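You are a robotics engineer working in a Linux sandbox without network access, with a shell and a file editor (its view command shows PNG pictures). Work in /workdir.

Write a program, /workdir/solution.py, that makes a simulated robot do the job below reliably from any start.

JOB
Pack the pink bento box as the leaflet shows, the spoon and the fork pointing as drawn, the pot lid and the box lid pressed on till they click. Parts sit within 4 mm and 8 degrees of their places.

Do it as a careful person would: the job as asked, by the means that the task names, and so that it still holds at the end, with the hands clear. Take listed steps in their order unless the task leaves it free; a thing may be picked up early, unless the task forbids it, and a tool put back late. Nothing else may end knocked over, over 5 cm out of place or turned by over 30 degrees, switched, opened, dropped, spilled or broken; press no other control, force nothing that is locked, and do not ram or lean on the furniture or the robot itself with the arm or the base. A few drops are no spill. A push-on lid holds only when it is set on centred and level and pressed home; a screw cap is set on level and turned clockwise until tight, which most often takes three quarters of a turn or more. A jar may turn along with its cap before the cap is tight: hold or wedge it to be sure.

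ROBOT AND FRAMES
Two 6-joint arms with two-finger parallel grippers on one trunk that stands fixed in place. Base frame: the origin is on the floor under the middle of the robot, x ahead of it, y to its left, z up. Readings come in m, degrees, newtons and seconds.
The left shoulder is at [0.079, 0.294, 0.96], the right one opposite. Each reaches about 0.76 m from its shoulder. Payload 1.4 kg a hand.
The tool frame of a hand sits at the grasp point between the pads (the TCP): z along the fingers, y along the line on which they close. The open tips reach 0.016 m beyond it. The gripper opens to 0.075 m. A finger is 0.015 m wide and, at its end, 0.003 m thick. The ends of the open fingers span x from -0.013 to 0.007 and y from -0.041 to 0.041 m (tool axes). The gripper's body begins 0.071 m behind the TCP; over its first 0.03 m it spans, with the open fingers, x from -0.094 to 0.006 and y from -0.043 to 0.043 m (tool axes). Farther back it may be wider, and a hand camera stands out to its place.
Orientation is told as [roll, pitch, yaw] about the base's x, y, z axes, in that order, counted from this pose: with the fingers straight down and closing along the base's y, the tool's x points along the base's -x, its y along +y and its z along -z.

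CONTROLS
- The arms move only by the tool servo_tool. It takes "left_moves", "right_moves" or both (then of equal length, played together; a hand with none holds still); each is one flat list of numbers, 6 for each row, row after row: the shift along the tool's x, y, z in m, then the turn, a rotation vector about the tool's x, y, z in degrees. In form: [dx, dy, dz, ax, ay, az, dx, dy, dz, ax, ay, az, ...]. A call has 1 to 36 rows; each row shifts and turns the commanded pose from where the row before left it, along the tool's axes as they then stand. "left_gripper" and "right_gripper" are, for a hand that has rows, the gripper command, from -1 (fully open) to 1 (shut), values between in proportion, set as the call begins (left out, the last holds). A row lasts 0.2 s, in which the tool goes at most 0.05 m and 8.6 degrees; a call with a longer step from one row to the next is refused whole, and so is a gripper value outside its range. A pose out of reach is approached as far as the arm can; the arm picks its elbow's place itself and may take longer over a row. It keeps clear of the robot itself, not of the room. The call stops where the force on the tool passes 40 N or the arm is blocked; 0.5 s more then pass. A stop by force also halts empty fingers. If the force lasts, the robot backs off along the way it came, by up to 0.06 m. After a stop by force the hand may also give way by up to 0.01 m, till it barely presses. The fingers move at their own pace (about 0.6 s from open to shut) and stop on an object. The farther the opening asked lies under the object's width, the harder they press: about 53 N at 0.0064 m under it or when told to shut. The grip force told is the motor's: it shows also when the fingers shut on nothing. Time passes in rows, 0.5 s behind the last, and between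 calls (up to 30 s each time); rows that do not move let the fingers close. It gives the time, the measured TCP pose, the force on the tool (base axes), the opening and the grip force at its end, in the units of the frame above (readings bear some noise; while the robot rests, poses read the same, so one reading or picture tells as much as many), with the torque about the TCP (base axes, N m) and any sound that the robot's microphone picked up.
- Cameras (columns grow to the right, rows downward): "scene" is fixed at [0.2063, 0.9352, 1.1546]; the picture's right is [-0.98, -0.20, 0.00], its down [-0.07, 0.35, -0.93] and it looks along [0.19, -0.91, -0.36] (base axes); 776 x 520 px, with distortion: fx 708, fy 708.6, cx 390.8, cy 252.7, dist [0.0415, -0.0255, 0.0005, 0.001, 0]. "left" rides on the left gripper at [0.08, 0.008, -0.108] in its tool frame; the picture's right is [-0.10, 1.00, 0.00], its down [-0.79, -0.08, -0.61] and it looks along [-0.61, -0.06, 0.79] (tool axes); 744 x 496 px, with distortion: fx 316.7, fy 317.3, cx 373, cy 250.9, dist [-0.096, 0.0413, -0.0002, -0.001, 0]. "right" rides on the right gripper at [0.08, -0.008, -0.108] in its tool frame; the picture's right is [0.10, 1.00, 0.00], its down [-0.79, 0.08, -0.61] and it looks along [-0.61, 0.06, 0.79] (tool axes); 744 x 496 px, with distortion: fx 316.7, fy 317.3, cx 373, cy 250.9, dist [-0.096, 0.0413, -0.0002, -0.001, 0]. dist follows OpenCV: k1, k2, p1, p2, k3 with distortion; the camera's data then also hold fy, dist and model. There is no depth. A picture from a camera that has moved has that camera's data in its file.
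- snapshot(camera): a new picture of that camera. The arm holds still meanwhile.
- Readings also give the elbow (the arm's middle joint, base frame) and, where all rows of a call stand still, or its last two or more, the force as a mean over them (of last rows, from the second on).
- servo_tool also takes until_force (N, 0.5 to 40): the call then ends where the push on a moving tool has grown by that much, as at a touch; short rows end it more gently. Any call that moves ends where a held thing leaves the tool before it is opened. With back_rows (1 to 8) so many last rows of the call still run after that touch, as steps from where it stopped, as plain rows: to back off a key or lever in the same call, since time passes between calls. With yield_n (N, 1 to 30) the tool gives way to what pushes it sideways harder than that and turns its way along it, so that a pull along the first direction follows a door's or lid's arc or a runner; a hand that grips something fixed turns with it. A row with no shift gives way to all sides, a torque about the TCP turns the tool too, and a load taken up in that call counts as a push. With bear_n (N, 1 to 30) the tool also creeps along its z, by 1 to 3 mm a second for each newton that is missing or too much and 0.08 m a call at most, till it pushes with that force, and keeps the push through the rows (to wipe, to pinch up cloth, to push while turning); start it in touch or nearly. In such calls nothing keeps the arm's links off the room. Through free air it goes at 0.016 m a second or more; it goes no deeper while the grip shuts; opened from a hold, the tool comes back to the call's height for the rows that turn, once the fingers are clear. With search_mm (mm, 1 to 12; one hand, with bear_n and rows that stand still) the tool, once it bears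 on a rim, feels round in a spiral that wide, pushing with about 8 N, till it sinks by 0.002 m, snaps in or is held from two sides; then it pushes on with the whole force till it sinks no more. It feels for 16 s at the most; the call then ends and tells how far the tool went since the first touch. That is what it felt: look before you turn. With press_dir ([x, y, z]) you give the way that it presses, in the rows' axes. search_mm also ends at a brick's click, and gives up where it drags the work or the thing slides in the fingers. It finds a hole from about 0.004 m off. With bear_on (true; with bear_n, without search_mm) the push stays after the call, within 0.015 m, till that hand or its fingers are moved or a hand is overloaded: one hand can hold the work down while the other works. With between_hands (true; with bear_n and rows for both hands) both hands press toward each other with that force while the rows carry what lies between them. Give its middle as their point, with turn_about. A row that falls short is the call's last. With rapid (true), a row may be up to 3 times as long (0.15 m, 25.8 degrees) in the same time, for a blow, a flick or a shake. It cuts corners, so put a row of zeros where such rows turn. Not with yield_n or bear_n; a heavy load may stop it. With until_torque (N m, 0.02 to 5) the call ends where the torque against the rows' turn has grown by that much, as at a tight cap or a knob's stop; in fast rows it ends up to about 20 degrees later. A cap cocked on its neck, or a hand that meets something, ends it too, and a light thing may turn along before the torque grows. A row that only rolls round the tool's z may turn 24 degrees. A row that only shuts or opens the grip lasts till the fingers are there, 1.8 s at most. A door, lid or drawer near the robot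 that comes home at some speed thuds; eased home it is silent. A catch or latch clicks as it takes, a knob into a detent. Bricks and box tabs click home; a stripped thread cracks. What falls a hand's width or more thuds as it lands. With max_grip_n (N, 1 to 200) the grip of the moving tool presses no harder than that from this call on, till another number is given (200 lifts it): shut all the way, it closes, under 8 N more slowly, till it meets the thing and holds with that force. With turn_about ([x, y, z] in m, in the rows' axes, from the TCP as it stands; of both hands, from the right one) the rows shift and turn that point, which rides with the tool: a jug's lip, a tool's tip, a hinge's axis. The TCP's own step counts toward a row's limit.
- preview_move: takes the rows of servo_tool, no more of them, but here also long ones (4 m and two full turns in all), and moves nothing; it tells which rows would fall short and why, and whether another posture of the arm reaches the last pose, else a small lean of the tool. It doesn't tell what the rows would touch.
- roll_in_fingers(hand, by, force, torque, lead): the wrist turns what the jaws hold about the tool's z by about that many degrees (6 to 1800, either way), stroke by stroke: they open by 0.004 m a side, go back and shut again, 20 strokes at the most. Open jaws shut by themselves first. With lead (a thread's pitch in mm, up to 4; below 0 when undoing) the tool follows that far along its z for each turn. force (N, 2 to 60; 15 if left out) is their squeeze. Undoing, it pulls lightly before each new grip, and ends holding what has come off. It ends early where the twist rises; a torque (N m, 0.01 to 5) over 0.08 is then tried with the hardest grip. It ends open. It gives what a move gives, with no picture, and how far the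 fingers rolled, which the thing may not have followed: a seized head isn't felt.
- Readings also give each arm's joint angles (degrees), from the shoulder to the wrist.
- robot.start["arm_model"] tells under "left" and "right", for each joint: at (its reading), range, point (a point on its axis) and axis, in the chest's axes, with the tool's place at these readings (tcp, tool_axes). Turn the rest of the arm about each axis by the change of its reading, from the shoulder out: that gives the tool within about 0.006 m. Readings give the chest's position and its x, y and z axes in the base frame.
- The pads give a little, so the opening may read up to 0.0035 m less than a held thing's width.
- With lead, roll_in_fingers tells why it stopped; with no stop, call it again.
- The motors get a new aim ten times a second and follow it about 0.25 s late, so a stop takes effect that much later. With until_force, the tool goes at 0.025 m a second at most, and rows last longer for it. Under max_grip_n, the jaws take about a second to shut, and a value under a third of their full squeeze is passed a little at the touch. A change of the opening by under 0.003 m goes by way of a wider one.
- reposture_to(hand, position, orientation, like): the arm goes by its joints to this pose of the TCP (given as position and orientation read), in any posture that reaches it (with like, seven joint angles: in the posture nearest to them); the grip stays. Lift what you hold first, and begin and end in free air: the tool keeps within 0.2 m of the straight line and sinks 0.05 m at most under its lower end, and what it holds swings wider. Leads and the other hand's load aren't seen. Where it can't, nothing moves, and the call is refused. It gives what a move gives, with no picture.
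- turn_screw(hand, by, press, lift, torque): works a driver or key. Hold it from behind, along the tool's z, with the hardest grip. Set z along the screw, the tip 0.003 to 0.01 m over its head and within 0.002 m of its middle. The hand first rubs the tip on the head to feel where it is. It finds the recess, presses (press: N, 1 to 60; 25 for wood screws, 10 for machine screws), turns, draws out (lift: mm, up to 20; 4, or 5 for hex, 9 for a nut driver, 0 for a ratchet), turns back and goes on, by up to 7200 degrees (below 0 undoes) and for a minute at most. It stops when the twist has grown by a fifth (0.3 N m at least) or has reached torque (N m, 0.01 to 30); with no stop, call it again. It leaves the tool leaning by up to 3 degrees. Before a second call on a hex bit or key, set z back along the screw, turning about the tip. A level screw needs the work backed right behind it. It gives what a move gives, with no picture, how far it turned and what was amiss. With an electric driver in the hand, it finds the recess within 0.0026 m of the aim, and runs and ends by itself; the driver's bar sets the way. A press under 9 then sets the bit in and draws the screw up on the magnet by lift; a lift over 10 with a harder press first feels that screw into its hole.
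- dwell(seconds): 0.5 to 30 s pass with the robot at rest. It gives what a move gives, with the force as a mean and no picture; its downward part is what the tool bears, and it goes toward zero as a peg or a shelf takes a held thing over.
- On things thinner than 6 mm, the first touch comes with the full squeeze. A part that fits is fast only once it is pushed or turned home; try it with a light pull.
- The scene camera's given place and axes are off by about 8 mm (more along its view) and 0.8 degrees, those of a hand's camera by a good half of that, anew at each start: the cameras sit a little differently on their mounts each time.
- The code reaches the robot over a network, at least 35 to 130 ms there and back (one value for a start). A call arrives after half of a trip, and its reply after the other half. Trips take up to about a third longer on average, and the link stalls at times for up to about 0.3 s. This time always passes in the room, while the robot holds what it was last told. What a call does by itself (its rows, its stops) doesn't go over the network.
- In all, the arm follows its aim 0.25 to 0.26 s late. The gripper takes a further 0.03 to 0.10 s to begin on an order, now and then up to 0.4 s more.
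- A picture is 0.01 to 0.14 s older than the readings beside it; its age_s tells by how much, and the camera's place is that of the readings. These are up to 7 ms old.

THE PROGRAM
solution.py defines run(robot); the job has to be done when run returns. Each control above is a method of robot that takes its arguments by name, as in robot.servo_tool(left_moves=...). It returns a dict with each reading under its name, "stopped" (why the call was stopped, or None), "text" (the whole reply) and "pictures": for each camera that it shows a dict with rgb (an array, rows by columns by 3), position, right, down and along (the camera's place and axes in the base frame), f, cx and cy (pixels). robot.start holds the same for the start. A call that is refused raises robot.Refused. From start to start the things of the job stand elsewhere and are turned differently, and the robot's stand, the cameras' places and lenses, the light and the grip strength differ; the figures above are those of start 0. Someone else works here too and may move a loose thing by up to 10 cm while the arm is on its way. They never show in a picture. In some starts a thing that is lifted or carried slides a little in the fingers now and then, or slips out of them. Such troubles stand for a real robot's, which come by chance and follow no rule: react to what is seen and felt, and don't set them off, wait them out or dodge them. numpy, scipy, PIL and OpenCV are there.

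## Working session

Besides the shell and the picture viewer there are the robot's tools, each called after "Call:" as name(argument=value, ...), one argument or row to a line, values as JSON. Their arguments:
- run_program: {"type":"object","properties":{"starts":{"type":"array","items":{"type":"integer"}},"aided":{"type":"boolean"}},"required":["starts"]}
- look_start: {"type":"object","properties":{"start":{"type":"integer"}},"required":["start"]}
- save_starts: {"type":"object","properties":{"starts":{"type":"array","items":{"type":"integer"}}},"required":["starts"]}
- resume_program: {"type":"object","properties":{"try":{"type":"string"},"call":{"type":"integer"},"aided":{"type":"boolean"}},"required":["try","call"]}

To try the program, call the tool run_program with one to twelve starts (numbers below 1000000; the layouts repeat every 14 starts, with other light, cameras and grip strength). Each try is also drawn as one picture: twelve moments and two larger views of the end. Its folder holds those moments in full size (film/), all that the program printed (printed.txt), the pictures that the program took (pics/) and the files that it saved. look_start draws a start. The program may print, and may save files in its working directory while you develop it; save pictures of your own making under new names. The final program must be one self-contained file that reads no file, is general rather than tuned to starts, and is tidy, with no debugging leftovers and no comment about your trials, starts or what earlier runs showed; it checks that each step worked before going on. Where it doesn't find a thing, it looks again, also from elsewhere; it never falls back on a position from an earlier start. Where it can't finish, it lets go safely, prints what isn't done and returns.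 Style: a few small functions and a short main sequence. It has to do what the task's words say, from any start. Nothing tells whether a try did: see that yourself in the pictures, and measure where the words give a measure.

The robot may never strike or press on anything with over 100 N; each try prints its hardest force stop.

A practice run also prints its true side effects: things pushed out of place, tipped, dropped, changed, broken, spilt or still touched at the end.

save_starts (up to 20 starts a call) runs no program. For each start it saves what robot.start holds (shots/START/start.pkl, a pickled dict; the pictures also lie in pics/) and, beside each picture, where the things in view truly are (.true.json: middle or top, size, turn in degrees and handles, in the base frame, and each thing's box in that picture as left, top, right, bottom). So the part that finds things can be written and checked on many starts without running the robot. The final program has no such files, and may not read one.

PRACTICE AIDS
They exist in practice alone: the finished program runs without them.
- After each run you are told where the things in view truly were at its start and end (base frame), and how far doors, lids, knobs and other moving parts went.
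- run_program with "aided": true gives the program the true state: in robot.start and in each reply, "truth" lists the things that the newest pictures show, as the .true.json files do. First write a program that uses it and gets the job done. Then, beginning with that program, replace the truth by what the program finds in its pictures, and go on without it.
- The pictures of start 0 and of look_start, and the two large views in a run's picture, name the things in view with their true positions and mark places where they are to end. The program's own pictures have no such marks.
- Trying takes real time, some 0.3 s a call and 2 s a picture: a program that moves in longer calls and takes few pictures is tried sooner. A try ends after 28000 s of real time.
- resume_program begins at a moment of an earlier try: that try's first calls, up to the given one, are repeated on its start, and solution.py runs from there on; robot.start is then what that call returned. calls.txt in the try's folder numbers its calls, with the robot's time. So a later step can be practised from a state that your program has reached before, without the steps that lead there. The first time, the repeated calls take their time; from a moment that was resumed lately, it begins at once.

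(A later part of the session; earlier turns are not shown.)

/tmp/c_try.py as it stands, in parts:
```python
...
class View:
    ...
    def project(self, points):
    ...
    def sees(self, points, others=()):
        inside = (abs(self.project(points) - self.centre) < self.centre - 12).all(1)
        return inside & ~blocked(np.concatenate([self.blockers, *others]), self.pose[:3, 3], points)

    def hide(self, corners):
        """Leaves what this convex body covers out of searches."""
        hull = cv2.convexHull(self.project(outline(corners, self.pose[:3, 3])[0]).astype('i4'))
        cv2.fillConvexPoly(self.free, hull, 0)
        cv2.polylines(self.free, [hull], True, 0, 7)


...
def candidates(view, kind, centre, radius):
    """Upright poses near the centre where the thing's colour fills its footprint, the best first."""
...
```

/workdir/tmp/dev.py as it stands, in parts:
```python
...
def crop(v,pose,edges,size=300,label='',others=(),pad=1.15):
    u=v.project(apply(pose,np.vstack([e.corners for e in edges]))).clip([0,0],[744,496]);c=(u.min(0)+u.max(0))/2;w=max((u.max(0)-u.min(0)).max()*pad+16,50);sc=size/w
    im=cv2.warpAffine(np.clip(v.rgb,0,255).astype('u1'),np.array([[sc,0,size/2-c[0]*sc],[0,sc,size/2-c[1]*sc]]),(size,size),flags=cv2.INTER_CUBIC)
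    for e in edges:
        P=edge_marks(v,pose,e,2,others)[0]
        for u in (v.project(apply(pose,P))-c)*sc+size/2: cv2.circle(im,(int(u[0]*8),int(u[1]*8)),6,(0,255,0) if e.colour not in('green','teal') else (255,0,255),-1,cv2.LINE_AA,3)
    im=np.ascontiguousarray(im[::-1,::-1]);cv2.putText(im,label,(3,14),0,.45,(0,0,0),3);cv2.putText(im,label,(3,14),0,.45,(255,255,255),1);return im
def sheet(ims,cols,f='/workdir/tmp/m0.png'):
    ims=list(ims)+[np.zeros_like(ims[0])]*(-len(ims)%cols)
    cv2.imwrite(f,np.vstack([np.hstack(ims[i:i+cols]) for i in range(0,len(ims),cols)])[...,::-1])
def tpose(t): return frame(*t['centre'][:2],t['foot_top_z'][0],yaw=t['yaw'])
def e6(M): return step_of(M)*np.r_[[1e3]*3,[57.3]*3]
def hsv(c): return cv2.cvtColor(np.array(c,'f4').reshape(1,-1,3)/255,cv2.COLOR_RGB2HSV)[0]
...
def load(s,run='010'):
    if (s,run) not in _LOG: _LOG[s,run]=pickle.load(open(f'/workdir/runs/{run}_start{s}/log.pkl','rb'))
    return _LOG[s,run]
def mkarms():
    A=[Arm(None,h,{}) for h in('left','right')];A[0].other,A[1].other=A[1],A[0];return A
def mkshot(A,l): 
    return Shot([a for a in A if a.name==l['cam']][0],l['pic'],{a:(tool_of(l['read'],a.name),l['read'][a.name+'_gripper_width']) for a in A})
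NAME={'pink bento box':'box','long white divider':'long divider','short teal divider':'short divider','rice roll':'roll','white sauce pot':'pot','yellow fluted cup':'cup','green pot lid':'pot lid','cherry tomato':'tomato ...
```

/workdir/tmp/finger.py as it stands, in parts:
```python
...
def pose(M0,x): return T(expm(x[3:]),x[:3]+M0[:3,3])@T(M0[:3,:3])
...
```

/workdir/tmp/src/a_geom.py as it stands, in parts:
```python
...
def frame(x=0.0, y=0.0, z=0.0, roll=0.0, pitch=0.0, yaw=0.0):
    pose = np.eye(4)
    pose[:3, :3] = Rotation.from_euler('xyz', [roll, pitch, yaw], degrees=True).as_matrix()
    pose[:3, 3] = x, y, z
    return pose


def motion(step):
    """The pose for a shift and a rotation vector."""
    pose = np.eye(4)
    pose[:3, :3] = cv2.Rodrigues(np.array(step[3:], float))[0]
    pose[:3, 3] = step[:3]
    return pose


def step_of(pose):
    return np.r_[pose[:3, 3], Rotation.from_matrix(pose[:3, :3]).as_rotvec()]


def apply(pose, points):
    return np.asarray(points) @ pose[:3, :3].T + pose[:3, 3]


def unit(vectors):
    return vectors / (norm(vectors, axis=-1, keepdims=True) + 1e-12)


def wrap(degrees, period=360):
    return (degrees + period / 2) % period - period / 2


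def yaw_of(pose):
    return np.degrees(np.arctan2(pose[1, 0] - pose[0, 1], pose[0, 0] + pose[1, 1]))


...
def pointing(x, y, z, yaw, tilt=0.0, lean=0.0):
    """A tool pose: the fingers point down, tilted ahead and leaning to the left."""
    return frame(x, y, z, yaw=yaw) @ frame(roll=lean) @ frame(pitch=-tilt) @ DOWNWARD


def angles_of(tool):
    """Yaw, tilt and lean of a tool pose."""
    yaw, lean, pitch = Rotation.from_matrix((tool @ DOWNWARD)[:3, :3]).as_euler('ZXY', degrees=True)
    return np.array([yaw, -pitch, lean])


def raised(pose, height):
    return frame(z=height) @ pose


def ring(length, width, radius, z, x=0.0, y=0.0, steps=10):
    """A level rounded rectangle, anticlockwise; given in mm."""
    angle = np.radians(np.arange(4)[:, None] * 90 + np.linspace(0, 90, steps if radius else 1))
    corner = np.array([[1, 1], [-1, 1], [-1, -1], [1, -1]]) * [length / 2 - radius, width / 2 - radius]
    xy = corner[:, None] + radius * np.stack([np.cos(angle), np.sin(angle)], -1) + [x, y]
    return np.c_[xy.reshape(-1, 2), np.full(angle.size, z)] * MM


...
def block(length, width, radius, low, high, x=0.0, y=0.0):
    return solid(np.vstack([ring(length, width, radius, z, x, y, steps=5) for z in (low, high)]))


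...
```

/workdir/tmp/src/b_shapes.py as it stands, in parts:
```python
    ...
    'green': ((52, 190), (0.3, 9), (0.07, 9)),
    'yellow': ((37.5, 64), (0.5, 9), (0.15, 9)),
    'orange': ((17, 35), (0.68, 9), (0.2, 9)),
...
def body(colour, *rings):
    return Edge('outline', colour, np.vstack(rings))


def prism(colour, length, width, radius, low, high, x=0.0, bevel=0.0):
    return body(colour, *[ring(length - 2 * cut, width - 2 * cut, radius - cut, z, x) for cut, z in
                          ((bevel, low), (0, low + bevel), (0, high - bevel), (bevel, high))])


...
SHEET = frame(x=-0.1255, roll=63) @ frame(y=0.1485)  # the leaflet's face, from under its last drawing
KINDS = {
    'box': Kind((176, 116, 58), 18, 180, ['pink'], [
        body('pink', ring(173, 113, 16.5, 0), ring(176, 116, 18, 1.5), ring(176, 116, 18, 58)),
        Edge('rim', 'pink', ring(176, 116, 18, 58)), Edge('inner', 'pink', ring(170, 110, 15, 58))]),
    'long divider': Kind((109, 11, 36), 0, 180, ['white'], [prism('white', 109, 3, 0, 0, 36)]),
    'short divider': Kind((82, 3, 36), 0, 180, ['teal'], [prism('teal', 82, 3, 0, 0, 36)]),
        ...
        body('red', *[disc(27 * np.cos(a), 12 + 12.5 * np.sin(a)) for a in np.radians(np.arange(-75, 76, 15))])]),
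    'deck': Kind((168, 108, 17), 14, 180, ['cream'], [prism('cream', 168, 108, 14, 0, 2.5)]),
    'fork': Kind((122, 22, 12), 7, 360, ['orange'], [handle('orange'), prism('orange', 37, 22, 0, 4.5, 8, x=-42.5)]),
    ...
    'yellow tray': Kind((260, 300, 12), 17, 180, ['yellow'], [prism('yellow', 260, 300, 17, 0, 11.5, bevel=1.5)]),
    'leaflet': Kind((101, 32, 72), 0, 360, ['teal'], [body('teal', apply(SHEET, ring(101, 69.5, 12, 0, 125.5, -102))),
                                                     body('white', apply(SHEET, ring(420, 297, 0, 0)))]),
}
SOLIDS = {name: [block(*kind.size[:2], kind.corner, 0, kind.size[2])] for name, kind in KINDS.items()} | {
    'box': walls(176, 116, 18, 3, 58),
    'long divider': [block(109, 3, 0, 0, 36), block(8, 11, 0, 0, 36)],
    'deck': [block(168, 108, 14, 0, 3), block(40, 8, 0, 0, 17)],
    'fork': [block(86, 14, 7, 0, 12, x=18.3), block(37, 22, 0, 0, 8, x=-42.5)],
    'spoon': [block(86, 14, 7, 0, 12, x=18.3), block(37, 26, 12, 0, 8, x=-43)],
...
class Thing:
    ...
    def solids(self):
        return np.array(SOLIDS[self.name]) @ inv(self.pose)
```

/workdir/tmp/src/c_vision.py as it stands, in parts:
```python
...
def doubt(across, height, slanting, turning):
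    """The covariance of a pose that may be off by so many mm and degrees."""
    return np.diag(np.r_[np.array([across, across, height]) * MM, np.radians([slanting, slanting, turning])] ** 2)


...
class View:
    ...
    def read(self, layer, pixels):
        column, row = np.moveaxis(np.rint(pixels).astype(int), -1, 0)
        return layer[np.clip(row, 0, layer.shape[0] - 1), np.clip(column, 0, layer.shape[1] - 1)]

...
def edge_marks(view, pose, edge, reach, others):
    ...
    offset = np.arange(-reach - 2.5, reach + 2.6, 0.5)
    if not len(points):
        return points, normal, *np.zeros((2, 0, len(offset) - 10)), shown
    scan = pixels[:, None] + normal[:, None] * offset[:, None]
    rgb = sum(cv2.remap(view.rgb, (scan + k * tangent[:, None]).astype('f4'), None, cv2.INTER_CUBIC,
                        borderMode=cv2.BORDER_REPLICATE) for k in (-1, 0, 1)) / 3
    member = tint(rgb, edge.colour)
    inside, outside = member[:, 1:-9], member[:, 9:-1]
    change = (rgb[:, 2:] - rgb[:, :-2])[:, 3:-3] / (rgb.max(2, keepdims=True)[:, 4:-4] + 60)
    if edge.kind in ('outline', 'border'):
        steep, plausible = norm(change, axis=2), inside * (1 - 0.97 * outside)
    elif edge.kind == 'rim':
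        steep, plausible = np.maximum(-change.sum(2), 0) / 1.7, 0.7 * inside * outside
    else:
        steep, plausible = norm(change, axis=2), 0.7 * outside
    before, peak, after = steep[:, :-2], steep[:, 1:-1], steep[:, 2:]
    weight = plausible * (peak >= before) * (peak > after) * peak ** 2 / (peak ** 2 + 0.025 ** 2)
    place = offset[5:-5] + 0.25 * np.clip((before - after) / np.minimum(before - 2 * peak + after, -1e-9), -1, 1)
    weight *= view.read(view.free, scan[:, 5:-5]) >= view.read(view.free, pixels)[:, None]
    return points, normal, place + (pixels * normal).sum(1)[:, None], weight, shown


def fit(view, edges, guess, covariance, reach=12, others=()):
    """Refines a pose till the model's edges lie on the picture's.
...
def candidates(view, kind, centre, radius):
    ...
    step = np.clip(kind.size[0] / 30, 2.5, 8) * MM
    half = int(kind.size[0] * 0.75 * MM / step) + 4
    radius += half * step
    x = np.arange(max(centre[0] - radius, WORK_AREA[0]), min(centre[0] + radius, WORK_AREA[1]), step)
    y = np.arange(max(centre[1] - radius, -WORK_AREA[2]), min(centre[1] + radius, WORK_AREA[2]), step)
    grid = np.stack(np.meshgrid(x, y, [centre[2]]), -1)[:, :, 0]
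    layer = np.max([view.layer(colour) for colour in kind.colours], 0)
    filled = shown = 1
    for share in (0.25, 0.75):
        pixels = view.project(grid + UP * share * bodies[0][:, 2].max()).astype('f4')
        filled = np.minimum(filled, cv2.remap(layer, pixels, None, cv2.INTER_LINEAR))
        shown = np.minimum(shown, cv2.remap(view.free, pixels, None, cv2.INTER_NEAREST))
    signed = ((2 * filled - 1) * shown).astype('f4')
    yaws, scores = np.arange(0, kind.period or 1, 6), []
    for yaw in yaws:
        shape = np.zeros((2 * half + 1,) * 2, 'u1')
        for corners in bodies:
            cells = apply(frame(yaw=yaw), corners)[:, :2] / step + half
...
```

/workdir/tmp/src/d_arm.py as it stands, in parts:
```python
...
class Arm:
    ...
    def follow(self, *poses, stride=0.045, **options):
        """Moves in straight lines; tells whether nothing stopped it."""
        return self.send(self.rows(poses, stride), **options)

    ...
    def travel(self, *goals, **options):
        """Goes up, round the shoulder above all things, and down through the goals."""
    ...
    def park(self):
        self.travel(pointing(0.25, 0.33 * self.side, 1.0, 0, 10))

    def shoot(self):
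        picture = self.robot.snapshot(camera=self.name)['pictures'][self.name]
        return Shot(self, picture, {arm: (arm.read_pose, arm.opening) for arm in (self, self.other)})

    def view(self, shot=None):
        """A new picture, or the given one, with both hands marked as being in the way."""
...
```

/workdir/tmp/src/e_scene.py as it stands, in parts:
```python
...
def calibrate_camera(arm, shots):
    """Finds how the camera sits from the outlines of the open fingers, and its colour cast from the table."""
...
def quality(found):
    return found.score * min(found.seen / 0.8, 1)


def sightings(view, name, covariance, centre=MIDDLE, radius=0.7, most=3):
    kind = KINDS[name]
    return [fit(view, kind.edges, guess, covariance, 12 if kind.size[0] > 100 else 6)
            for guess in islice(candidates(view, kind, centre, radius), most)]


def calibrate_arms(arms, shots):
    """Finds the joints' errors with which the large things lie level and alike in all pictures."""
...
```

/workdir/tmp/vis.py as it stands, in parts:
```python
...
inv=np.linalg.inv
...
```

```bash
cd /workdir/tmp; python - <<'E'
s=open('src/c_vision.py').read()
s=s.replace("    change = (rgb[:, 2:] - rgb[:, :-2])[:, 3:-3] / (rgb.max(2, keepdims=True)[:, 4:-4] + 60)\n","    light = (np.maximum(rgb, 0) / 255) ** 2.2\n    change = (light[:, 2:] - light[:, :-2])[:, 3:-3]\n")
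s=s.replace("    weight = plausible * (peak >= before) * (peak > after) * peak ** 2 / (peak ** 2 + 0.025 ** 2)\n","    faint = 0.055 * (abs(rgb).max(2)[:, 5:-5] / 255 + 0.17) ** 2.2\n    weight = plausible * (peak >= before) * (peak > after) * peak ** 2 / (peak ** 2 + faint ** 2)\n")
open('src/c_vision.py','w').write(s)
s=open('src/b_shapes.py').read()
s=s.replace("prism('cream', 168, 108, 14, 0, 2.5)","prism('cream', 168, 108, 14, 2, 4.6)")
open('src/b_shapes.py','w').write(s)
E
cat > t.py <<'E'
from dev import *
from finger import mount as _mount,pose as _mpose
FV,FX=pickle.load(open('finger.pkl','rb'));TOOLS=pickle.load(open('tools.pkl','rb'))
for s in map(int,sys.argv[1:]):
    A=mkarms();L=load(s);shots=[mkshot(A,l) for l in L if l['tag']=='survey'];t0=time.time()
    for a in A: calibrate_camera(a,[x for x in shots if x.arm is a])
    for it in range(2): calibrate_arms(A,shots)
    pickle.dump([(a.mount,a.errors,a.gains) for a in A],open(f'arms{s}.pkl','wb'))
    for a in A:
        E=[]
        for i,l in enumerate(L):
            if l['cam']==a.name and i>9:
                v=a.view(mkshot(A,l))
                for t in l['truth']:
                    if NAME[t['name']] in('box','lid','deck') and norm(v.pose[:3,3]-t['centre'])<.33:
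                        f=fit(v,KINDS[NAME[t['name']]].edges,tpose(t),doubt(10,10,2,3))
                        if quality(f)>.7: E.append(np.r_[(f.pose-tpose(t))[:3,3]*1e3,e6(f.pose@inv(tpose(t)))[3:]])
        print(s,a.errors*np.r_[[57.3]*6,[1e3]*3],len(E),'err',np.median(E,0),np.std(E,0))
E
python t.py 14 15 16 > a.txt 2>&1 & python t.py 17 18 19 > b.txt 2>&1; wait; cat a.txt b.txt
```

```text
14 [-0.6   0.13 -0.16 -1.04  2.15 -1.28 -5.5  -0.31  3.25] 3 err [-0.35 -1.09  2.31 -0.51 -0.1   0.31] [0.08 0.65 0.38 0.15 0.06 0.09]
14 [ 0.38  0.01 -0.13  1.92 -0.22 -2.08  7.91 -1.79  1.52] 8 err [-0.45 -0.89  1.66  0.05  0.27  0.14] [0.89 1.51 0.63 0.36 0.3  0.19]
15 [-0.41  0.33 -0.37  3.53  1.92 -2.15 13.08  0.28  3.  ] 3 err [-0.27 -0.69  3.64 -0.54  0.33  0.69] [0.56 1.03 0.62 0.05 0.07 0.15]
15 [ 0.42 -0.15 -0.25  3.27  0.58  2.09 12.71 -7.51 -0.94] 9 err [-1.79  0.43  1.3   0.33  0.2   0.84] [1.32 1.39 1.63 0.35 0.28 0.18]
16 [ 0.03  0.07 -0.2   0.65 -1.87 -0.85  2.47  9.17  1.23] 3 err [-4.4  -0.74  3.77 -1.04  0.48 -0.11] [1.42 0.84 0.32 0.05 0.17 0.18]
16 [ 0.22 -0.11 -0.5   0.19 -1.17 -0.61 -2.   -0.25  3.32] 9 err [-0.82 -3.79  4.05  0.05  0.28 -0.07] [0.83 1.93 1.16 0.29 0.43 0.19]
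numpy/_core/fromnumeric.py:3860: RuntimeWarning: Mean of empty slice.
  return _methods._mean(a, axis=axis, dtype=dtype,
numpy/_core/_methods.py:144: RuntimeWarning: invalid value encountered in scalar divide
  ret = ret.dtype.type(ret / rcount)
numpy/_core/_methods.py:222: RuntimeWarning: Degrees of freedom <= 0 for slice
  ret = _var(a, axis=axis, dtype=dtype, out=out, ddof=ddof,
numpy/_core/_methods.py:180: RuntimeWarning: invalid value encountered in divide
  arrmean = um.true_divide(arrmean, div, out=arrmean,
numpy/_core/_methods.py:214: RuntimeWarning: invalid value encountered in scalar divide
  ret = ret.dtype.type(ret / rcount)
17 [  0.06   0.41  -0.16  -3.8   -1.46   0.99 -16.31   5.72   5.5 ] 2 err [-1.45 -2.35  3.12 -0.74  0.04  0.2 ] [0.78 0.95 0.74 0.04 0.07 0.01]
17 [  0.16   0.05  -0.43  -1.83  -0.22  -0.38 -10.08  -2.22   3.33] 7 err [-1.74 -2.36  1.36 -0.02  0.08  0.25] [0.93 2.15 0.75 0.4  0.47 0.21]
18 [-0.13 -0.4  -0.16 -1.78  0.72  5.12 -6.88 -2.83  2.65] 1 err [ 1.23  0.48  2.55 -0.51  0.31  0.17] [0. 0. 0. 0. 0. 0.]
18 [  0.73  -0.2   -1.25  -0.87  -1.67   1.06 -10.43  -1.7   -2.62] 5 err [-0.42 -0.09  0.53 -0.21  0.06 -0.61] [2.51 1.64 0.98 0.29 0.53 0.07]
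19 [ 0.74  0.36 -0.2   1.08 -2.24  0.24  4.75  5.34  3.87] 0 err nan nan
19 [-0.16  0.11 -0.63  3.61 -0.36  2.03 11.17 -1.97  0.56] 8 err [-0.01 -3.37  2.4   0.04  0.5  -0.19] [1.43 0.98 0.81 0.25 0.38 0.21]
```

```bash
cd /workdir/tmp; cat >> dev.py <<'E'
def calarms(s):
    A=mkarms()
    for a,(m,e,g) in zip(A,pickle.load(open(f'/workdir/tmp/arms{s}.pkl','rb'))): a.mount,a.errors,a.gains=m,e,g
    return A
def rectify(v,M,xs,ys,sc=5):
    U,V=np.meshgrid(np.arange(*xs,1/sc),np.arange(ys[1],ys[0],-1/sc));uv=v.project(apply(M,np.stack([U,V,0*U],-1)*MM)).astype('f4')
    im=cv2.remap(np.clip(v.rgb,0,255).astype('u1'),uv,None,cv2.INTER_CUBIC)
    for x in range(xs[0]//10*10,xs[1],10):
        for y in range(ys[0]//10*10,ys[1],10): cv2.circle(im,(int((x-xs[0])*sc),int((ys[1]-y)*sc)),1 if x and y else 2,(255,0,0),-1)
    return im
E
cat > t.py <<'E'
from dev import *
ims=[]
for s in (14,16,18):
    A=calarms(s)
    for l in load(s):
        if 'deck' in l['tag']:
            t=[t for t in l['truth'] if 'deck' in t['name']][0];sh=mkshot(A,l);v=sh.arm.view(sh);f=fit(v,KINDS['deck'].edges,tpose(t),doubt(10,10,2,3));print((inv(f.pose)@v.pose)[:3,3]*1e3,f.score,f.seen,t)
            ims.append(rectify(v,f.pose@frame(z=.0046),(-90,90),(-60,60),4))
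sheet(ims,2)
E
rm m0.png; python t.py
```

```text
[-103.69   -8.79  198.14] 1.0 0.9135338345864662 {'name': 'cream cutlery deck', 'centre': [0.398, -0.317, 0.757], 'size': [0.168, 0.108, 0.017], 'yaw': -90.0, 'tilt': 0, 'foot_top_z': [0.749, 0.766]}
[-107.23  -11.14  152.84] 0.9951219512195122 0.6833333333333333 {'name': 'cream cutlery deck', 'centre': [0.398, -0.317, 0.757], 'size': [0.168, 0.108, 0.017], 'yaw': -90.0, 'tilt': 0, 'foot_top_z': [0.749, 0.766]}
[110.07   5.58 181.73] 1.0 0.7391304347826086 {'name': 'cream cutlery deck', 'centre': [0.398, -0.167, 0.757], 'size': [0.168, 0.108, 0.017], 'yaw': -90.0, 'tilt': 0, 'foot_top_z': [0.749, 0.766]}
```

View /workdir/tmp/m0.png

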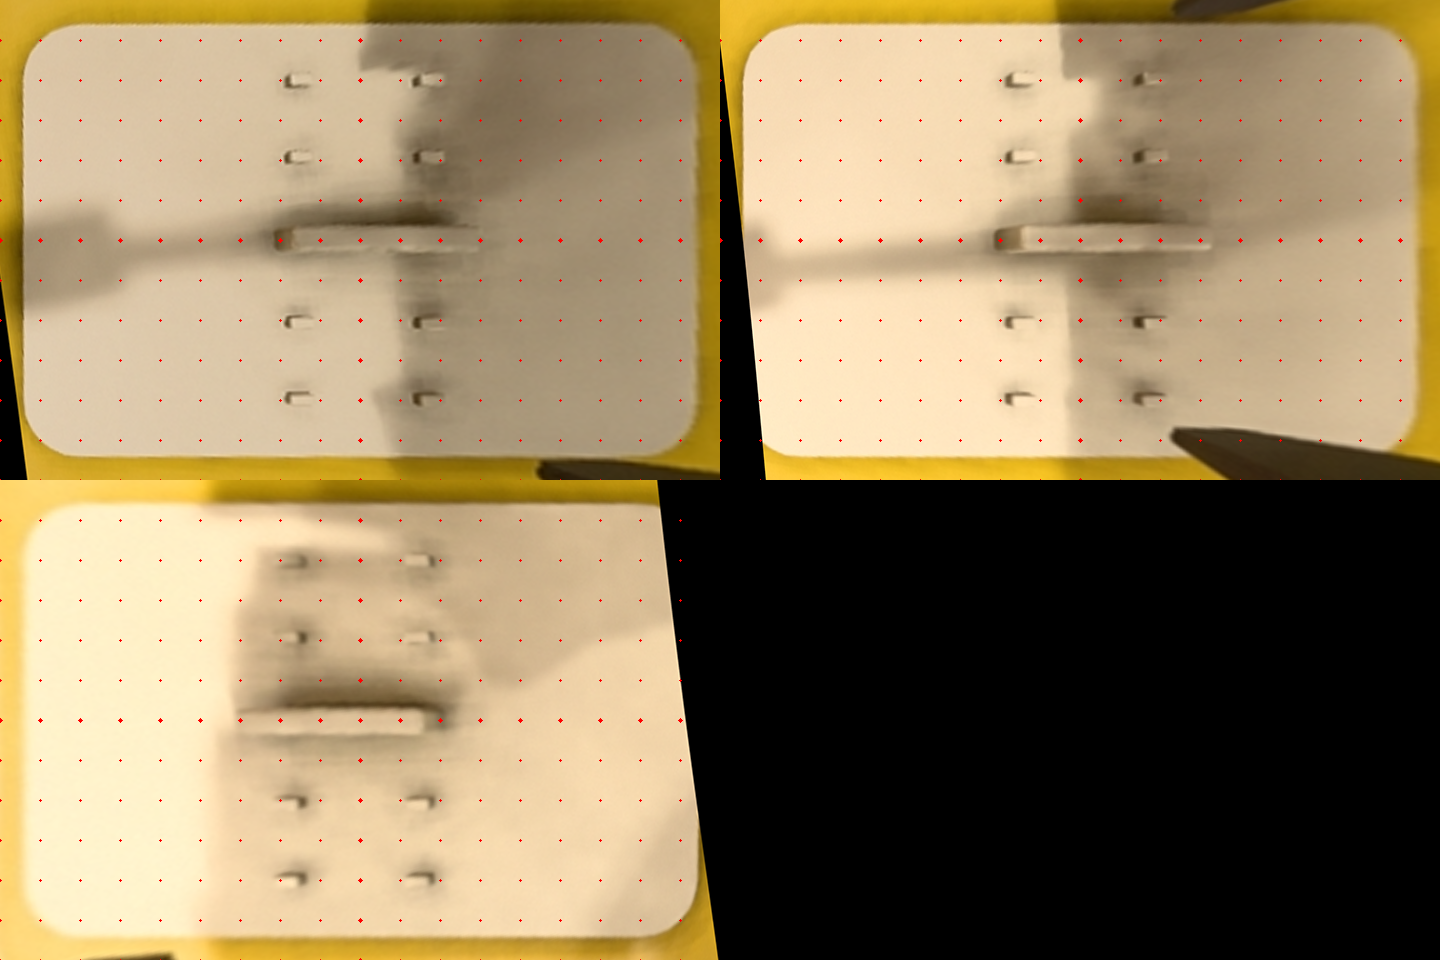

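```bash
cd /workdir/tmp; python - <<'E'
s=open('src/b_shapes.py').read()
s=s.replace("[prism('cream', 168, 108, 14, 2, 4.6)]","[body('cream', ring(168, 108, 14, 3))]")
s=s.replace("block(40, 8, 0, 0, 17)],","block(44, 6, 0, 0, 17),\n             *[block(4, 3, 0, 0, 9, x, y) for x, y in product((-16, 16), (-39.5, -20.5, 20.5, 39.5))]],")
open('src/b_shapes.py','w').write(s)
E
cat > src/e2_scene.py <<'E'


# ---------------------------------------------------------------- the scene

SEARCH_ORDER = ['leaflet', 'blue tray', 'yellow tray', 'box', 'lid', 'deck', 'roll', 'tomato', 'cup', 'short divider',
                'pot lid', 'fork', 'spoon', 'pot', 'long divider']
TABLE_TOP = block(2000, 2000, 0, -50, 0) @ frame(z=-TABLE)


def bear_side(view, box, others):
    """Evidence that the bear, which is yellower than the box, is on the wall toward -y."""
    evidence = 0
    for turn in (0, 180):
        wall = box.pose @ frame(yaw=turn) @ frame(y=-0.058, z=0.028)
        eye = (inv(wall) @ view.pose)[:3, 3]
        spots = apply(wall, [(x + dx, 0, dz) for x in (0, -0.03, 0.03) for dx, dz in product((-0.004, 0, 0.004), repeat=2)])
        if -eye[1] > 0.15 * norm(eye) and view.sees(spots, [others]).all():
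            red, green, blue = view.read(view.rgb, view.project(spots)).reshape(3, 9, 3).mean(1).T
            hue = 60 * (green - blue) / np.maximum(red - np.minimum(green, blue), 1)
            evidence += (-1 if turn else 1) * -eye[1] / norm(eye) ** 2 * np.clip(hue[0] - hue[1:].mean() - 6, -6, 6)
    return evidence


class Scene:
    """The arms, and the things as they were last seen."""

    def __init__(self, robot):
        state = dict(robot.start)
        self.arms = left, right = [Arm(robot, name, state) for name in ('left', 'right')]
        left.other, right.other = right, left
        self.things = []

    def named(self, name):
        return [thing for thing in self.things if thing.name == name]

    @property
    def box(self):
        return self.named('box')[0]

    def solids(self, near, within, *but):
        """The table and the things about a point."""
        return np.concatenate([TABLE_TOP[None]] + [
            thing.solids() for thing in self.things if thing not in but and
            (thing.name == 'leaflet' or norm(thing.pose[:2, 3] - near[:2]) < within + thing.kind.size[0] * 0.8 * MM)])

    def standing(self, pose):
        """The pose set upright on the table or on a tray."""
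        on_tray = any((abs((inv(tray.pose) @ pose)[:2, 3]) < [0.13, 0.15]).all()
                      for tray in self.named('blue tray') + self.named('yellow tray'))
        return frame(*pose[:2, 3], TABLE + 4 * MM * on_tray, yaw=yaw_of(pose))

    def tour(self, poses):
        shots = []
        for arm in self.arms:
            arm.other.park()
            for x, y, z, yaw, tilt in poses:
                arm.travel(pointing(x, y * arm.side, z, yaw * arm.side, tilt), opening=OPEN)
                shots.append(arm.shoot())
            arm.park()
        return shots

    def gather(self, views, name):
        """Adds the things of a kind that are still missing and that the pictures agree on."""
        missing = (4 if name == 'roll' else 1) - len(self.named(name))
        found = [(quality(f) ** 4 / norm(f.pose[:3, 3] - view.pose[:3, 3]) ** 2, f) for view in views if missing
                 for f in sightings(view, name, doubt(10, 3, 0.7, 6), most=missing + 2) if quality(f) > 0.5]

        def support(pose):
            return [(weight, f.pose) for weight, f in found if norm(f.pose[:2, 3] - pose[:2, 3]) < 0.018
                    and abs(wrap(yaw_of(f.pose) - yaw_of(pose), KINDS[name].period or 1)) < 20]

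        for _, best in sorted(found, key=lambda item: -item[0] - sum(weight for weight, _ in support(item[1].pose))):
            taken = [thing for thing in self.things if 'tray' not in thing.name and 'tray' not in name
                     and gap(thing.solids(), best.pose[None, :3, 3] + 3 * MM * UP)[0] < 4 * MM]
            if missing and quality(best) > 0.6 and not taken:
                weights, poses = zip(*support(best.pose))
                pose = frame(*np.average(poses, 0, weights)[:3, 3], yaw=yaw_of(best.pose))
                self.things.append(Thing(name, self.standing(pose)))
                missing -= 1

    def take_stock(self, shots):
        views = [shot.arm.view(shot) for shot in shots]
        for name in SEARCH_ORDER:
            self.gather(views, name)
            for thing, view in product(self.named(name), views):
                if name in ('leaflet', 'box', 'lid', 'deck', 'roll'):
                    view.hide(apply(thing.pose, np.vstack([edge.corners for edge in thing.kind.edges])))
        return views

    def orient_box(self, views):
        box = self.box
        if sum(bear_side(view, box, self.solids(box.pose[:3, 3], 0.2, box)) for view in views) < 0:
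            box.pose = box.pose @ frame(yaw=180)
E
cat > t.py <<'E'
from dev import *
class R: start={}
for s in map(int,sys.argv[1:]):
    sc=Scene(R);sc.arms=A=calarms(s);L=load(s);shots=[mkshot(A,l) for l in L if l['tag']=='survey'];t0=time.time()
    views=sc.take_stock(shots);sc.orient_box(views);print(s,round(time.time()-t0),'s',np.array([bear_side(v,sc.box,sc.solids(sc.box.pose[:3,3],.2,sc.box)) for v in views]))
    T=[t for l in L[:10] for t in l['truth']];out=[]
    for th in sc.things:
        c=[t for t in T if NAME[t['name']]==th.name]
        if not c: out.append(f'{th.name} {th.pose[:2,3]} {yaw_of(th.pose):.0f}');continue
        t=min(c,key=lambda t:norm(th.pose[:2,3]-t['centre'][:2]));e=e6(inv(tpose(t))@th.pose)
        out.append(f"{th.name} {norm(e[:2]):.0f}"+(f"/z{e[2]:.0f}" if abs(e[2])>1 else '')+(f"/{wrap(e[5],360 if th.name=='box' else th.kind.period):.0f}" if th.kind.period else ''))
    print('  ',len(out),', '.join(out))
E
python t.py 14 15 16 > a.txt 2>&1 & python t.py 17 18 19 > b.txt 2>&1; wait; cat a.txt b.txt
```

```text
14 37 s [5.1  0.   3.36 0.   5.6  0.   0.   6.85]
   17 blue tray 1/0, yellow tray 3/0, box 2/0, lid 3/0, deck 3/0, roll 3, roll 3, roll 2, roll 2, tomato 2, cup 2, short divider 4/0, pot lid 1, fork 5/0, spoon 3/0, pot 1, long divider 2/0
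15 32 s [0.   0.   7.25 6.39 0.   2.6  0.   0.  ]
   17 blue tray 3/0, yellow tray 3/1, box 3/1, lid 2/1, deck 3/1, roll 3, roll 2, roll 4, roll 4, tomato 3, cup 5, short divider 3/0, pot lid 6, fork 2/-0, spoon 3/-0, pot 4, long divider 6/0
16 34 s [6.96 0.   0.   6.96 0.   0.   0.   2.67]
   18 leaflet [ 0.66 -0.19] -97, blue tray 1/-0, yellow tray 5/-0, box 3/0, lid 4/-0, deck 5/-0, roll 3, roll 2, roll 2, roll 2, tomato 1, cup 2, short divider 2/0, pot lid 5, fork 6/0, spoon 7/-0, pot 3, long divider 3/-0
17 34 s [0.45 0.   2.92 0.   0.   0.   0.   4.89]
   18 leaflet [ 0.66 -0.23] -104, blue tray 2/-0, yellow tray 4/-0, box 2/1, lid 3/0, deck 4/0, roll 1, roll 2, roll 4, roll 4, tomato 4, cup 2, short divider 2/0, pot lid 4, fork 2/-0, spoon 5/-0, pot 2, long divider 3/0
18 31 s [6.52 0.   5.02 7.75 4.52 0.   3.17 6.32]
   16 blue tray 2/-0, yellow tray 8/-1, box 2/-0, lid 5/-1, deck 5/-1, roll 2, roll 5, roll 3, roll 4, tomato 5, short divider 3/-0, pot lid 4, fork 7/-2, spoon 5/-1, pot 5, long divider 5/0
19 32 s [4.86 0.   5.03 6.81 0.   4.72 5.84 7.99]
   17 blue tray 1/-0, yellow tray 5/0, box 3/-0, lid 4/-0, deck 4/-0, roll 3, roll 3, roll 1, roll 3, tomato 5, cup 3, short divider 3/0, pot lid 2/z1, fork 6/-0, spoon 5/-0, pot 2, long divider 2/0
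```

```bash
cd /workdir/tmp; cat > t3.py <<'E'
from dev import *
K=KINDS['leaflet']
for s in (14,15,18,19):
    A=calarms(s);L=load(s);print(s)
    for i,l in enumerate(L):
        if l['tag']!='survey':continue
        sh=mkshot(A,l);v=sh.arm.view(sh);o=[]
        for g in islice(candidates(v,K,MIDDLE,.7),4):
            f=fit(v,K.edges[:1],g,doubt(10,3,.7,10));f2=fit(v,K.edges,f.pose,f.covariance*9)
            if quality(f)>.6:o.append(f'{f.pose[:2,3]} {yaw_of(g):.0f} {yaw_of(f.pose):.0f} q{quality(f):.2f} -> {yaw_of(f2.pose):.0f} q{quality(f2):.2f}')
        print('  ',i,o)
        if s==18:print('      cup',[(f.pose[:2,3],round(f.score,2),round(f.seen,2)) for f in sightings(v,'cup',doubt(10,3,.7,6)) if f.score>.5])
print([t for l in load(18)[:10] for t in l['truth'] if 'cup' in t['name']][:1])
E
python t3.py
```

```text
14
   2 []
   3 []
   4 []
   5 []
   6 []
   7 []
   8 ['[ 0.76 -0.18] 84 87 q0.63 -> 87 q0.15', '[ 0.68 -0.18] -96 -93 q1.00 -> -94 q0.70']
   9 []
15
   2 []
   3 []
   4 []
   5 ['[ 0.67 -0.09] -132 -98 q1.00 -> -96 q0.59']
   6 []
   7 []
   8 []
   9 []
18
   2 []
      cup [(array([0.39, 0.11]), 0.5, 1.0)]
   3 []
      cup []
   4 []
      cup []
   5 []
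      cup [(array([0.39, 0.11]), 0.58, 1.0)]
   6 []
      cup [(array([0.39, 0.1 ]), 0.57, 1.0)]
   7 []
      cup []
   8 ['[ 0.66 -0.06] -96 -90 q1.00 -> -92 q0.66']
      cup [(array([0.4 , 0.11]), 0.53, 1.0)]
   9 []
      cup [(array([0.39, 0.11]), 0.57, 1.0)]
19
   2 []
   3 []
   4 []
   5 []
   6 []
   7 []
   8 []
   9 []
[{'name': 'yellow fluted cup', 'centre': [0.395, 0.112, 0.756], 'size': [0.044, 0.044, 0.022], 'yaw': -31.0, 'tilt': 0, 'foot_top_z': [0.745, 0.767]}]
```

```bash
cd /workdir/tmp; python - <<'E'
s=open('src/c_vision.py').read()
s=s.replace('''    for share in (0.25, 0.75):
        pixels = view.project(grid + UP * share * bodies[0][:, 2].max()).astype('f4')''','''    for height in (bodies[0][:, 2].min() + 4 * MM, bodies[0][:, 2].max() - 4 * MM):
        pixels = view.project(grid + UP * height).astype('f4')''')
open('src/c_vision.py','w').write(s)
E
cat > t3.py <<'E'
from dev import *
K=KINDS['leaflet'];ims=[]
for s in range(14,20):
    A=calarms(s);L=load(s);o=[];n=0
    for i,l in enumerate(L):
        if l['tag']!='survey':continue
        sh=mkshot(A,l);v=sh.arm.view(sh)
        for g in islice(candidates(v,K,MIDDLE,.7),4):
            f=fit(v,K.edges[:1],g,doubt(10,3,.7,10))
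            if quality(f)>.6:o.append(f'{i} {f.pose[:2,3]} {yaw_of(g):.0f} {yaw_of(f.pose):.0f} q{quality(f):.2f}')
        for t in l['truth']:
            if 'cup' in t['name'] and n<3:
                f=fit(v,KINDS['cup'].edges,tpose(t),doubt(5,2,.5,1),6)
                if f.seen>.9:
                    c=crop(v,f.pose,[],0) if 0 else crop(v,f.pose,KINDS['cup'].edges,200,f'{s} {f.score:.2f}');ims.append(c);n+=1
                    eye=unit((v.pose[:3,3]-f.pose[:3,3])*[1,1,0]);print(s,hsv(v.read(v.rgb,v.project(f.pose[:3,3]+np.array([eye*.02+UP*.01,UP*.022-eye*.01,eye*.035])))).round(2).tolist())
    print(s,o)
sheet(ims,9)
E
rm m0.png; python t3.py | sed 's/\(\.[0-9][0-9]\)[0-9]*/\1/g'
```

```text
14 [[349.41, 0.52, 0.92], [43.93, 0.95, 0.67], [349.54, 0.56, 0.82]]
14 [[37.68, 1.0, 0.43], [43.61, 0.99, 0.58], [29.31, 0.44, 0.81]]
14 [[359.44, 0.34, 0.98], [44.40, 0.95, 0.67], [349.51, 0.55, 0.85]]
14 ['2 [ 0.68 -0.17] -84 -94 q0.98', '4 [ 0.68 -0.17] -90 -95 q1.00', '5 [ 0.68 -0.17] -96 -95 q0.99', '5 [ 0.68 -0.18] -78 -91 q0.99', '7 [ 0.68 -0.18] -96 -92 q1.00', '7 [ 0.75 -0.17] 84 93 q0.60', '8 [ 0.75 -0.18] 84 87 q0.65', '8 [ 0.68 -0.18] -96 -93 q1.00']
15 [[45.54, 0.99, 0.50], [45.65, 0.95, 0.61], [32.52, 0.47, 0.76]]
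15 [[45.00, 0.97, 0.5], [45.72, 0.98, 0.56], [30.90, 0.43, 0.81]]
15 [[43.84, 0.99, 0.46], [44.02, 0.91, 0.60], [31.75, 0.46, 0.77]]
15 ['3 [ 0.68 -0.08] -96 -96 q1.00', '3 [ 0.68 -0.08] -90 -97 q1.00', '5 [ 0.67 -0.09] -96 -97 q1.00', '7 [ 0.68 -0.09] -102 -95 q1.00', '8 [ 0.67 -0.09] -96 -95 q1.00']
16 [[45.04, 0.97, 0.51], [44.81, 0.95, 0.67], [31.12, 0.46, 0.81]]
16 [[43.54, 0.98, 0.52], [43.61, 0.93, 0.68], [31.32, 0.46, 0.81]]
16 [[43.81, 0.99, 0.49], [44.31, 0.93, 0.64], [31.81, 0.43, 0.83]]
16 ['2 [ 0.66 -0.18] -96 -98 q0.98', '5 [ 0.66 -0.18] -96 -99 q1.00', '5 [ 0.66 -0.18] -102 -99 q1.00', '6 [ 0.66 -0.19] -102 -97 q0.99', '7 [ 0.66 -0.19] -102 -96 q1.00', '8 [ 0.66 -0.19] -96 -97 q1.00']
17 [[51.75, 0.92, 0.25], [43.49, 0.99, 0.51], [211.94, 0.64, 0.64]]
17 [[49.50, 0.87, 0.28], [44.38, 0.98, 0.49], [213.50, 0.61, 0.68]]
17 [[48.47, 0.97, 0.25], [44.91, 0.92, 0.56], [211.72, 0.64, 0.51]]
17 ['2 [ 0.66 -0.22] -102 -105 q1.00', '4 [ 0.66 -0.23] -102 -106 q1.00', '5 [ 0.66 -0.23] -102 -106 q1.00', '5 [ 0.66 -0.23] -108 -106 q1.00', '6 [ 0.66 -0.23] -108 -103 q1.00', '7 [ 0.66 -0.23] -108 -103 q1.00', '8 [ 0.73 -0.24] 72 76 q0.60', '8 [ 0.66 -0.23] -102 -103 q1.00', '9 [ 0.73 -0.25] 72 74 q0.63', '9 [ 0.66 -0.23] -108 -104 q1.00']
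18 [[39.56, 0.93, 0.56], [42.18, 0.98, 0.70], [31.71, 0.40, 1.0]]
18 [[40.74, 0.92, 0.54], [41.90, 0.98, 0.56], [28.77, 0.43, 0.81]]
18 [[40.09, 0.98, 0.52], [42.43, 0.93, 0.75], [42.83, 0.14, 1.0]]
18 ['3 [ 0.66 -0.05] -84 -92 q1.00', '3 [ 0.67 -0.05] -84 -92 q1.00', '4 [ 0.66 -0.05] -84 -92 q1.00', '5 [ 0.66 -0.05] -84 -92 q1.00', '7 [ 0.66 -0.06] -96 -90 q1.00', '8 [ 0.66 -0.06] -96 -90 q1.00', '9 [ 0.66 -0.06] -102 -92 q0.78']
19 [[88.33, 0.05, 0.30], [45.02, 0.93, 0.55], [212.92, 0.67, 0.68]]
19 [[45.08, 0.61, 0.25], [45.77, 0.98, 0.55], [213.27, 0.64, 0.68]]
19 [[47.49, 0.86, 0.25], [45.34, 0.97, 0.61], [212.44, 0.66, 0.79]]
19 ['2 [ 0.7  -0.31] -78 -92 q1.00', '4 [ 0.7  -0.31] -84 -92 q1.00', '7 [ 0.7  -0.32] -90 -90 q1.00', '7 [ 0.77 -0.32] 90 89 q0.68', '8 [ 0.7  -0.31] -90 -91 q1.00', '8 [ 0.77 -0.32] 90 89 q0.65']
```

View /workdir/tmp/m0.png

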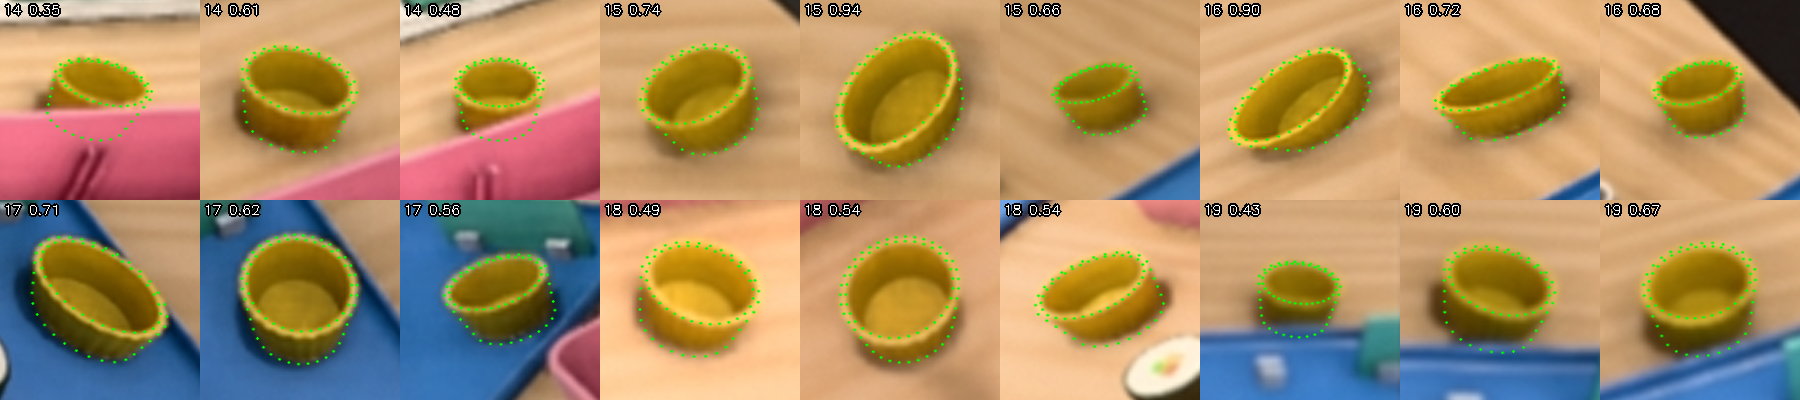

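```bash
cd /workdir/tmp; python - <<'E'
s=open('src/b_shapes.py').read()
s=s.replace("'yellow': ((37.5, 64), (0.5, 9), (0.15, 9)),","'yellow': ((33, 64), (0.58, 9), (0.12, 9)),")
s=s.replace("""[body('teal', apply(SHEET, ring(101, 69.5, 12, 0, 125.5, -102))),
                                                     body('white', apply(SHEET, ring(420, 297, 0, 0)))]),""","""[body('teal', apply(SHEET, ring(101, 69.5, 12, 0, 125.5, -102)))]),""")
s=s.replace('''        return np.array(SOLIDS[self.name]) @ inv(self.pose)
''','''        return np.array(SOLIDS[self.name]) @ inv(self.pose)

    def corners(self):
        if self.name == 'leaflet':
            return apply(self.pose @ SHEET, ring(430, 300, 0, 0))
        return apply(self.pose, np.vstack([edge.corners for edge in self.kind.edges]))
''')
open('src/b_shapes.py','w').write(s)
s=open('src/e2_scene.py').read()
s=s.replace("view.hide(apply(thing.pose, np.vstack([edge.corners for edge in thing.kind.edges])))","view.hide(thing.corners())")
open('src/e2_scene.py','w').write(s)
E
export OMP_NUM_THREADS=1 OPENBLAS_NUM_THREADS=1; python t.py 14 15 16 > a.txt 2>&1 & python t.py 17 18 19 > b.txt 2>&1; wait; cat a.txt b.txt
```

```text
14 34 s [5.1  0.   3.36 0.   5.59 0.   0.   6.9 ]
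   18 leaflet [ 0.68 -0.18] -93, blue tray 1/0, yellow tray 3/-0, box 2/0, lid 3/0, deck 3/0, roll 3, roll 2, roll 3, roll 2, tomato 2, cup 2, short divider 4/0, pot lid 1, fork 5/0, spoon 3/0, pot 1, long divider 1/0
15 35 s [0.   0.   7.25 6.44 0.   2.6  0.   0.  ]
   18 leaflet [ 0.68 -0.09] -95, blue tray 3/0, yellow tray 6/1, box 2/1, lid 2/1, deck 3/1, roll 2, roll 2, roll 4, roll 3, tomato 3, cup 5, short divider 2/1, pot lid 6, fork 2/-0, spoon 3/-0, pot 4, long divider 6/0
16 34 s [6.96 0.   0.   6.96 0.   0.   0.   2.67]
   18 leaflet [ 0.66 -0.19] -97, blue tray 1/-0, yellow tray 6/-1, box 3/0, lid 4/-0, deck 5/-0, roll 2, roll 2, roll 2, roll 2, tomato 1, cup 2, short divider 1/0, pot lid 5, fork 6/0, spoon 7/-0, pot 3, long divider 6/-0
17 34 s [0.34 0.   2.92 0.   0.   0.   0.   4.79]
   18 leaflet [ 0.66 -0.23] -103, blue tray 2/-0, yellow tray 4/-0, box 2/1, lid 3/0, deck 4/0, roll 1, roll 2, roll 4, roll 4, tomato 4, cup 1, short divider 1/0, pot lid 4, fork 2/-0, spoon 6/-0, pot 2, long divider 7/0
18 33 s [6.52 0.   5.02 7.75 4.52 0.   3.17 6.31]
   18 leaflet [ 0.66 -0.05] -90, blue tray 2/-0, yellow tray 8/-1, box 2/-0, lid 5/-1, deck 5/-1, roll 2, roll 4, roll 5, roll 3, tomato 3, cup 4, short divider 3/-0, pot lid 4, fork 7/-2, spoon 5/-1, pot 5, long divider 5/-1
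19 33 s [4.79 0.   5.02 6.81 0.   4.72 5.84 7.99]
   18 leaflet [ 0.7  -0.31] -91, blue tray 1/-0, yellow tray 6/-0, box 3/-0, lid 4/-0, deck 4/-0, roll 4, roll 3, roll 3, roll 2, tomato 5, cup 1, short divider 2/-0, pot lid 2/z1, fork 6/-0, spoon 5/-0, pot 2, long divider 2/0
```

```bash
cd /workdir/tmp; cat > build.py <<'E'
import sys,glob
src=''.join(open(f).read() for f in sorted(glob.glob('/workdir/tmp/src/[a-h]*_*.py')))
if len(sys.argv)>1:
    src+='\n\n'+open('/workdir/tmp/harness.py').read()+''.join(open('/workdir/tmp/'+f).read() for f in sys.argv[1:])
compile(src,'solution.py','exec');open('/workdir/solution.py','w').write(src);print(len(src.splitlines()),'lines')
E
cat > harness.py <<'E'
import pickle, time, os
np.set_printoptions(suppress=True,linewidth=200,precision=1,legacy='1.25')
NAME={'pink bento box':'box','long white divider':'long divider','short teal divider':'short divider','rice roll':'roll','white sauce pot':'pot','yellow fluted cup':'cup','green pot lid':'pot lid','cherry tomato':'tomato','cream cutlery deck':'deck','orange baby fork':'fork','blue baby spoon':'spoon','teal bento lid':'lid','blue tray':'blue tray','yellow tray':'yellow tray','bento box leaflet':'leaflet'}
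def tpose(t): return frame(*t['centre'][:2],t['foot_top_z'][0],yaw=t['yaw'])
def e6(M): return step_of(M)*np.r_[[1e3]*3,[57.3]*3]
def p6(M): return np.r_[M[:3,3]*1e3,angles_of(M)]
class Spy:
    Refused=Exception
    def __init__(s,robot): s.r=robot;s.start=robot.start;s.n=0;s.calls=[];s.shots=[];s.truth=None;s.scene=None;s.Refused=robot.Refused
    def __getattr__(s,name):
        def call(**k):
            r=getattr(s.r,name)(**k);s.n+=1
            s.calls.append((s.n,name,k,{a:b for a,b in r.items() if a!='pictures'}))
            if name=='snapshot':
                s.truth=r.get('truth');s.shots.append(dict(n=s.n,cam=k['camera'],pic=r['pictures'][k['camera']],truth=s.truth,**dump(s.scene)))
            return r
        return call
def dump(sc): return dict(read={k:v for k,v in sc.arms[0].state.items() if k not in('pictures','truth')},arms=[(a.mount,a.errors,a.gains) for a in sc.arms],things=[(t.name,t.pose.copy()) for t in sc.things])
def restore(sc,d):
    for a,(m,e,g) in zip(sc.arms,d['arms']): a.mount,a.errors,a.gains=m,e,g
    sc.things=[Thing(n,p) for n,p in d['things']]
def finish(spy): pickle.dump(dict(calls=spy.calls,shots=spy.shots,end=dump(spy.scene)),open('log.pkl','wb'))
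def compare(sc,T):
    out=[]
    for th in sc.things:
        c=[t for t in T if NAME.get(t['name'])==th.name]
        if not c: out.append(f'{th.name} ?');continue
        t=min(c,key=lambda t:norm(th.pose[:2,3]-t['centre'][:2]));e=e6(inv(tpose(t))@th.pose)
        out.append(f"{th.name} {norm(e[:2]):.0f}"+(f"/z{e[2]:.0f}" if abs(e[2])>1 else '')+(f"/{wrap(e[5],360 if th.name=='box' else th.kind.period):.0f}" if th.kind.period else ''))
    print(len(out),', '.join(out))
E
cat > x1.py <<'E'
def run(robot):
    print('files',os.getcwd(),os.path.exists('/workdir/tmp/build.py'),list(robot.start))
    spy=Spy(robot);sc=spy.scene=Scene(spy);t0=time.time()
    shots=sc.tour(SURVEY)
    for a in sc.arms: calibrate_camera(a,[x for x in shots if x.arm is a])
    for _ in range(2): calibrate_arms(sc.arms,shots)
    views=sc.take_stock(shots);sc.orient_box(views);compare(sc,[t for s in spy.shots for t in s['truth']]);print(spy.n,time.time()-t0,sc.arms[0].state['time'])
    rng=np.random.default_rng(0)
    for a,yaw in((sc.arms[0],0),(sc.arms[0],-90),(sc.arms[1],0)):
        G=pointing(.42,0,.86,yaw,20);a.travel(raised(G,.04),G)
        err=lambda g:(a.pose-g)[:3,3]*1e3
        print(a.name,yaw,'arrive',err(G),angles_of(a.pose))
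        for mode in('plain','half','again'):
            for k in range(4):
                g=frame(*rng.uniform(-.004,.004,2),0)@G;out=[]
                for i in range(6 if mode!='again' else 4):
                    if mode=='plain': a.follow(g)
                    if mode=='half': a.follow(a.pose@motion(step_of(inv(a.pose)@g)*.6))
                    if mode=='again': a.follow(raised(g,.015),g)
                    out.append(str(err(g)))
                print('  ',mode,*out,e6(inv(g)@a.pose)[3:])
        a.park()
    print(a.state['text'])
    finish(spy)
E
python build.py x1.py
```

```text
790 lines
```

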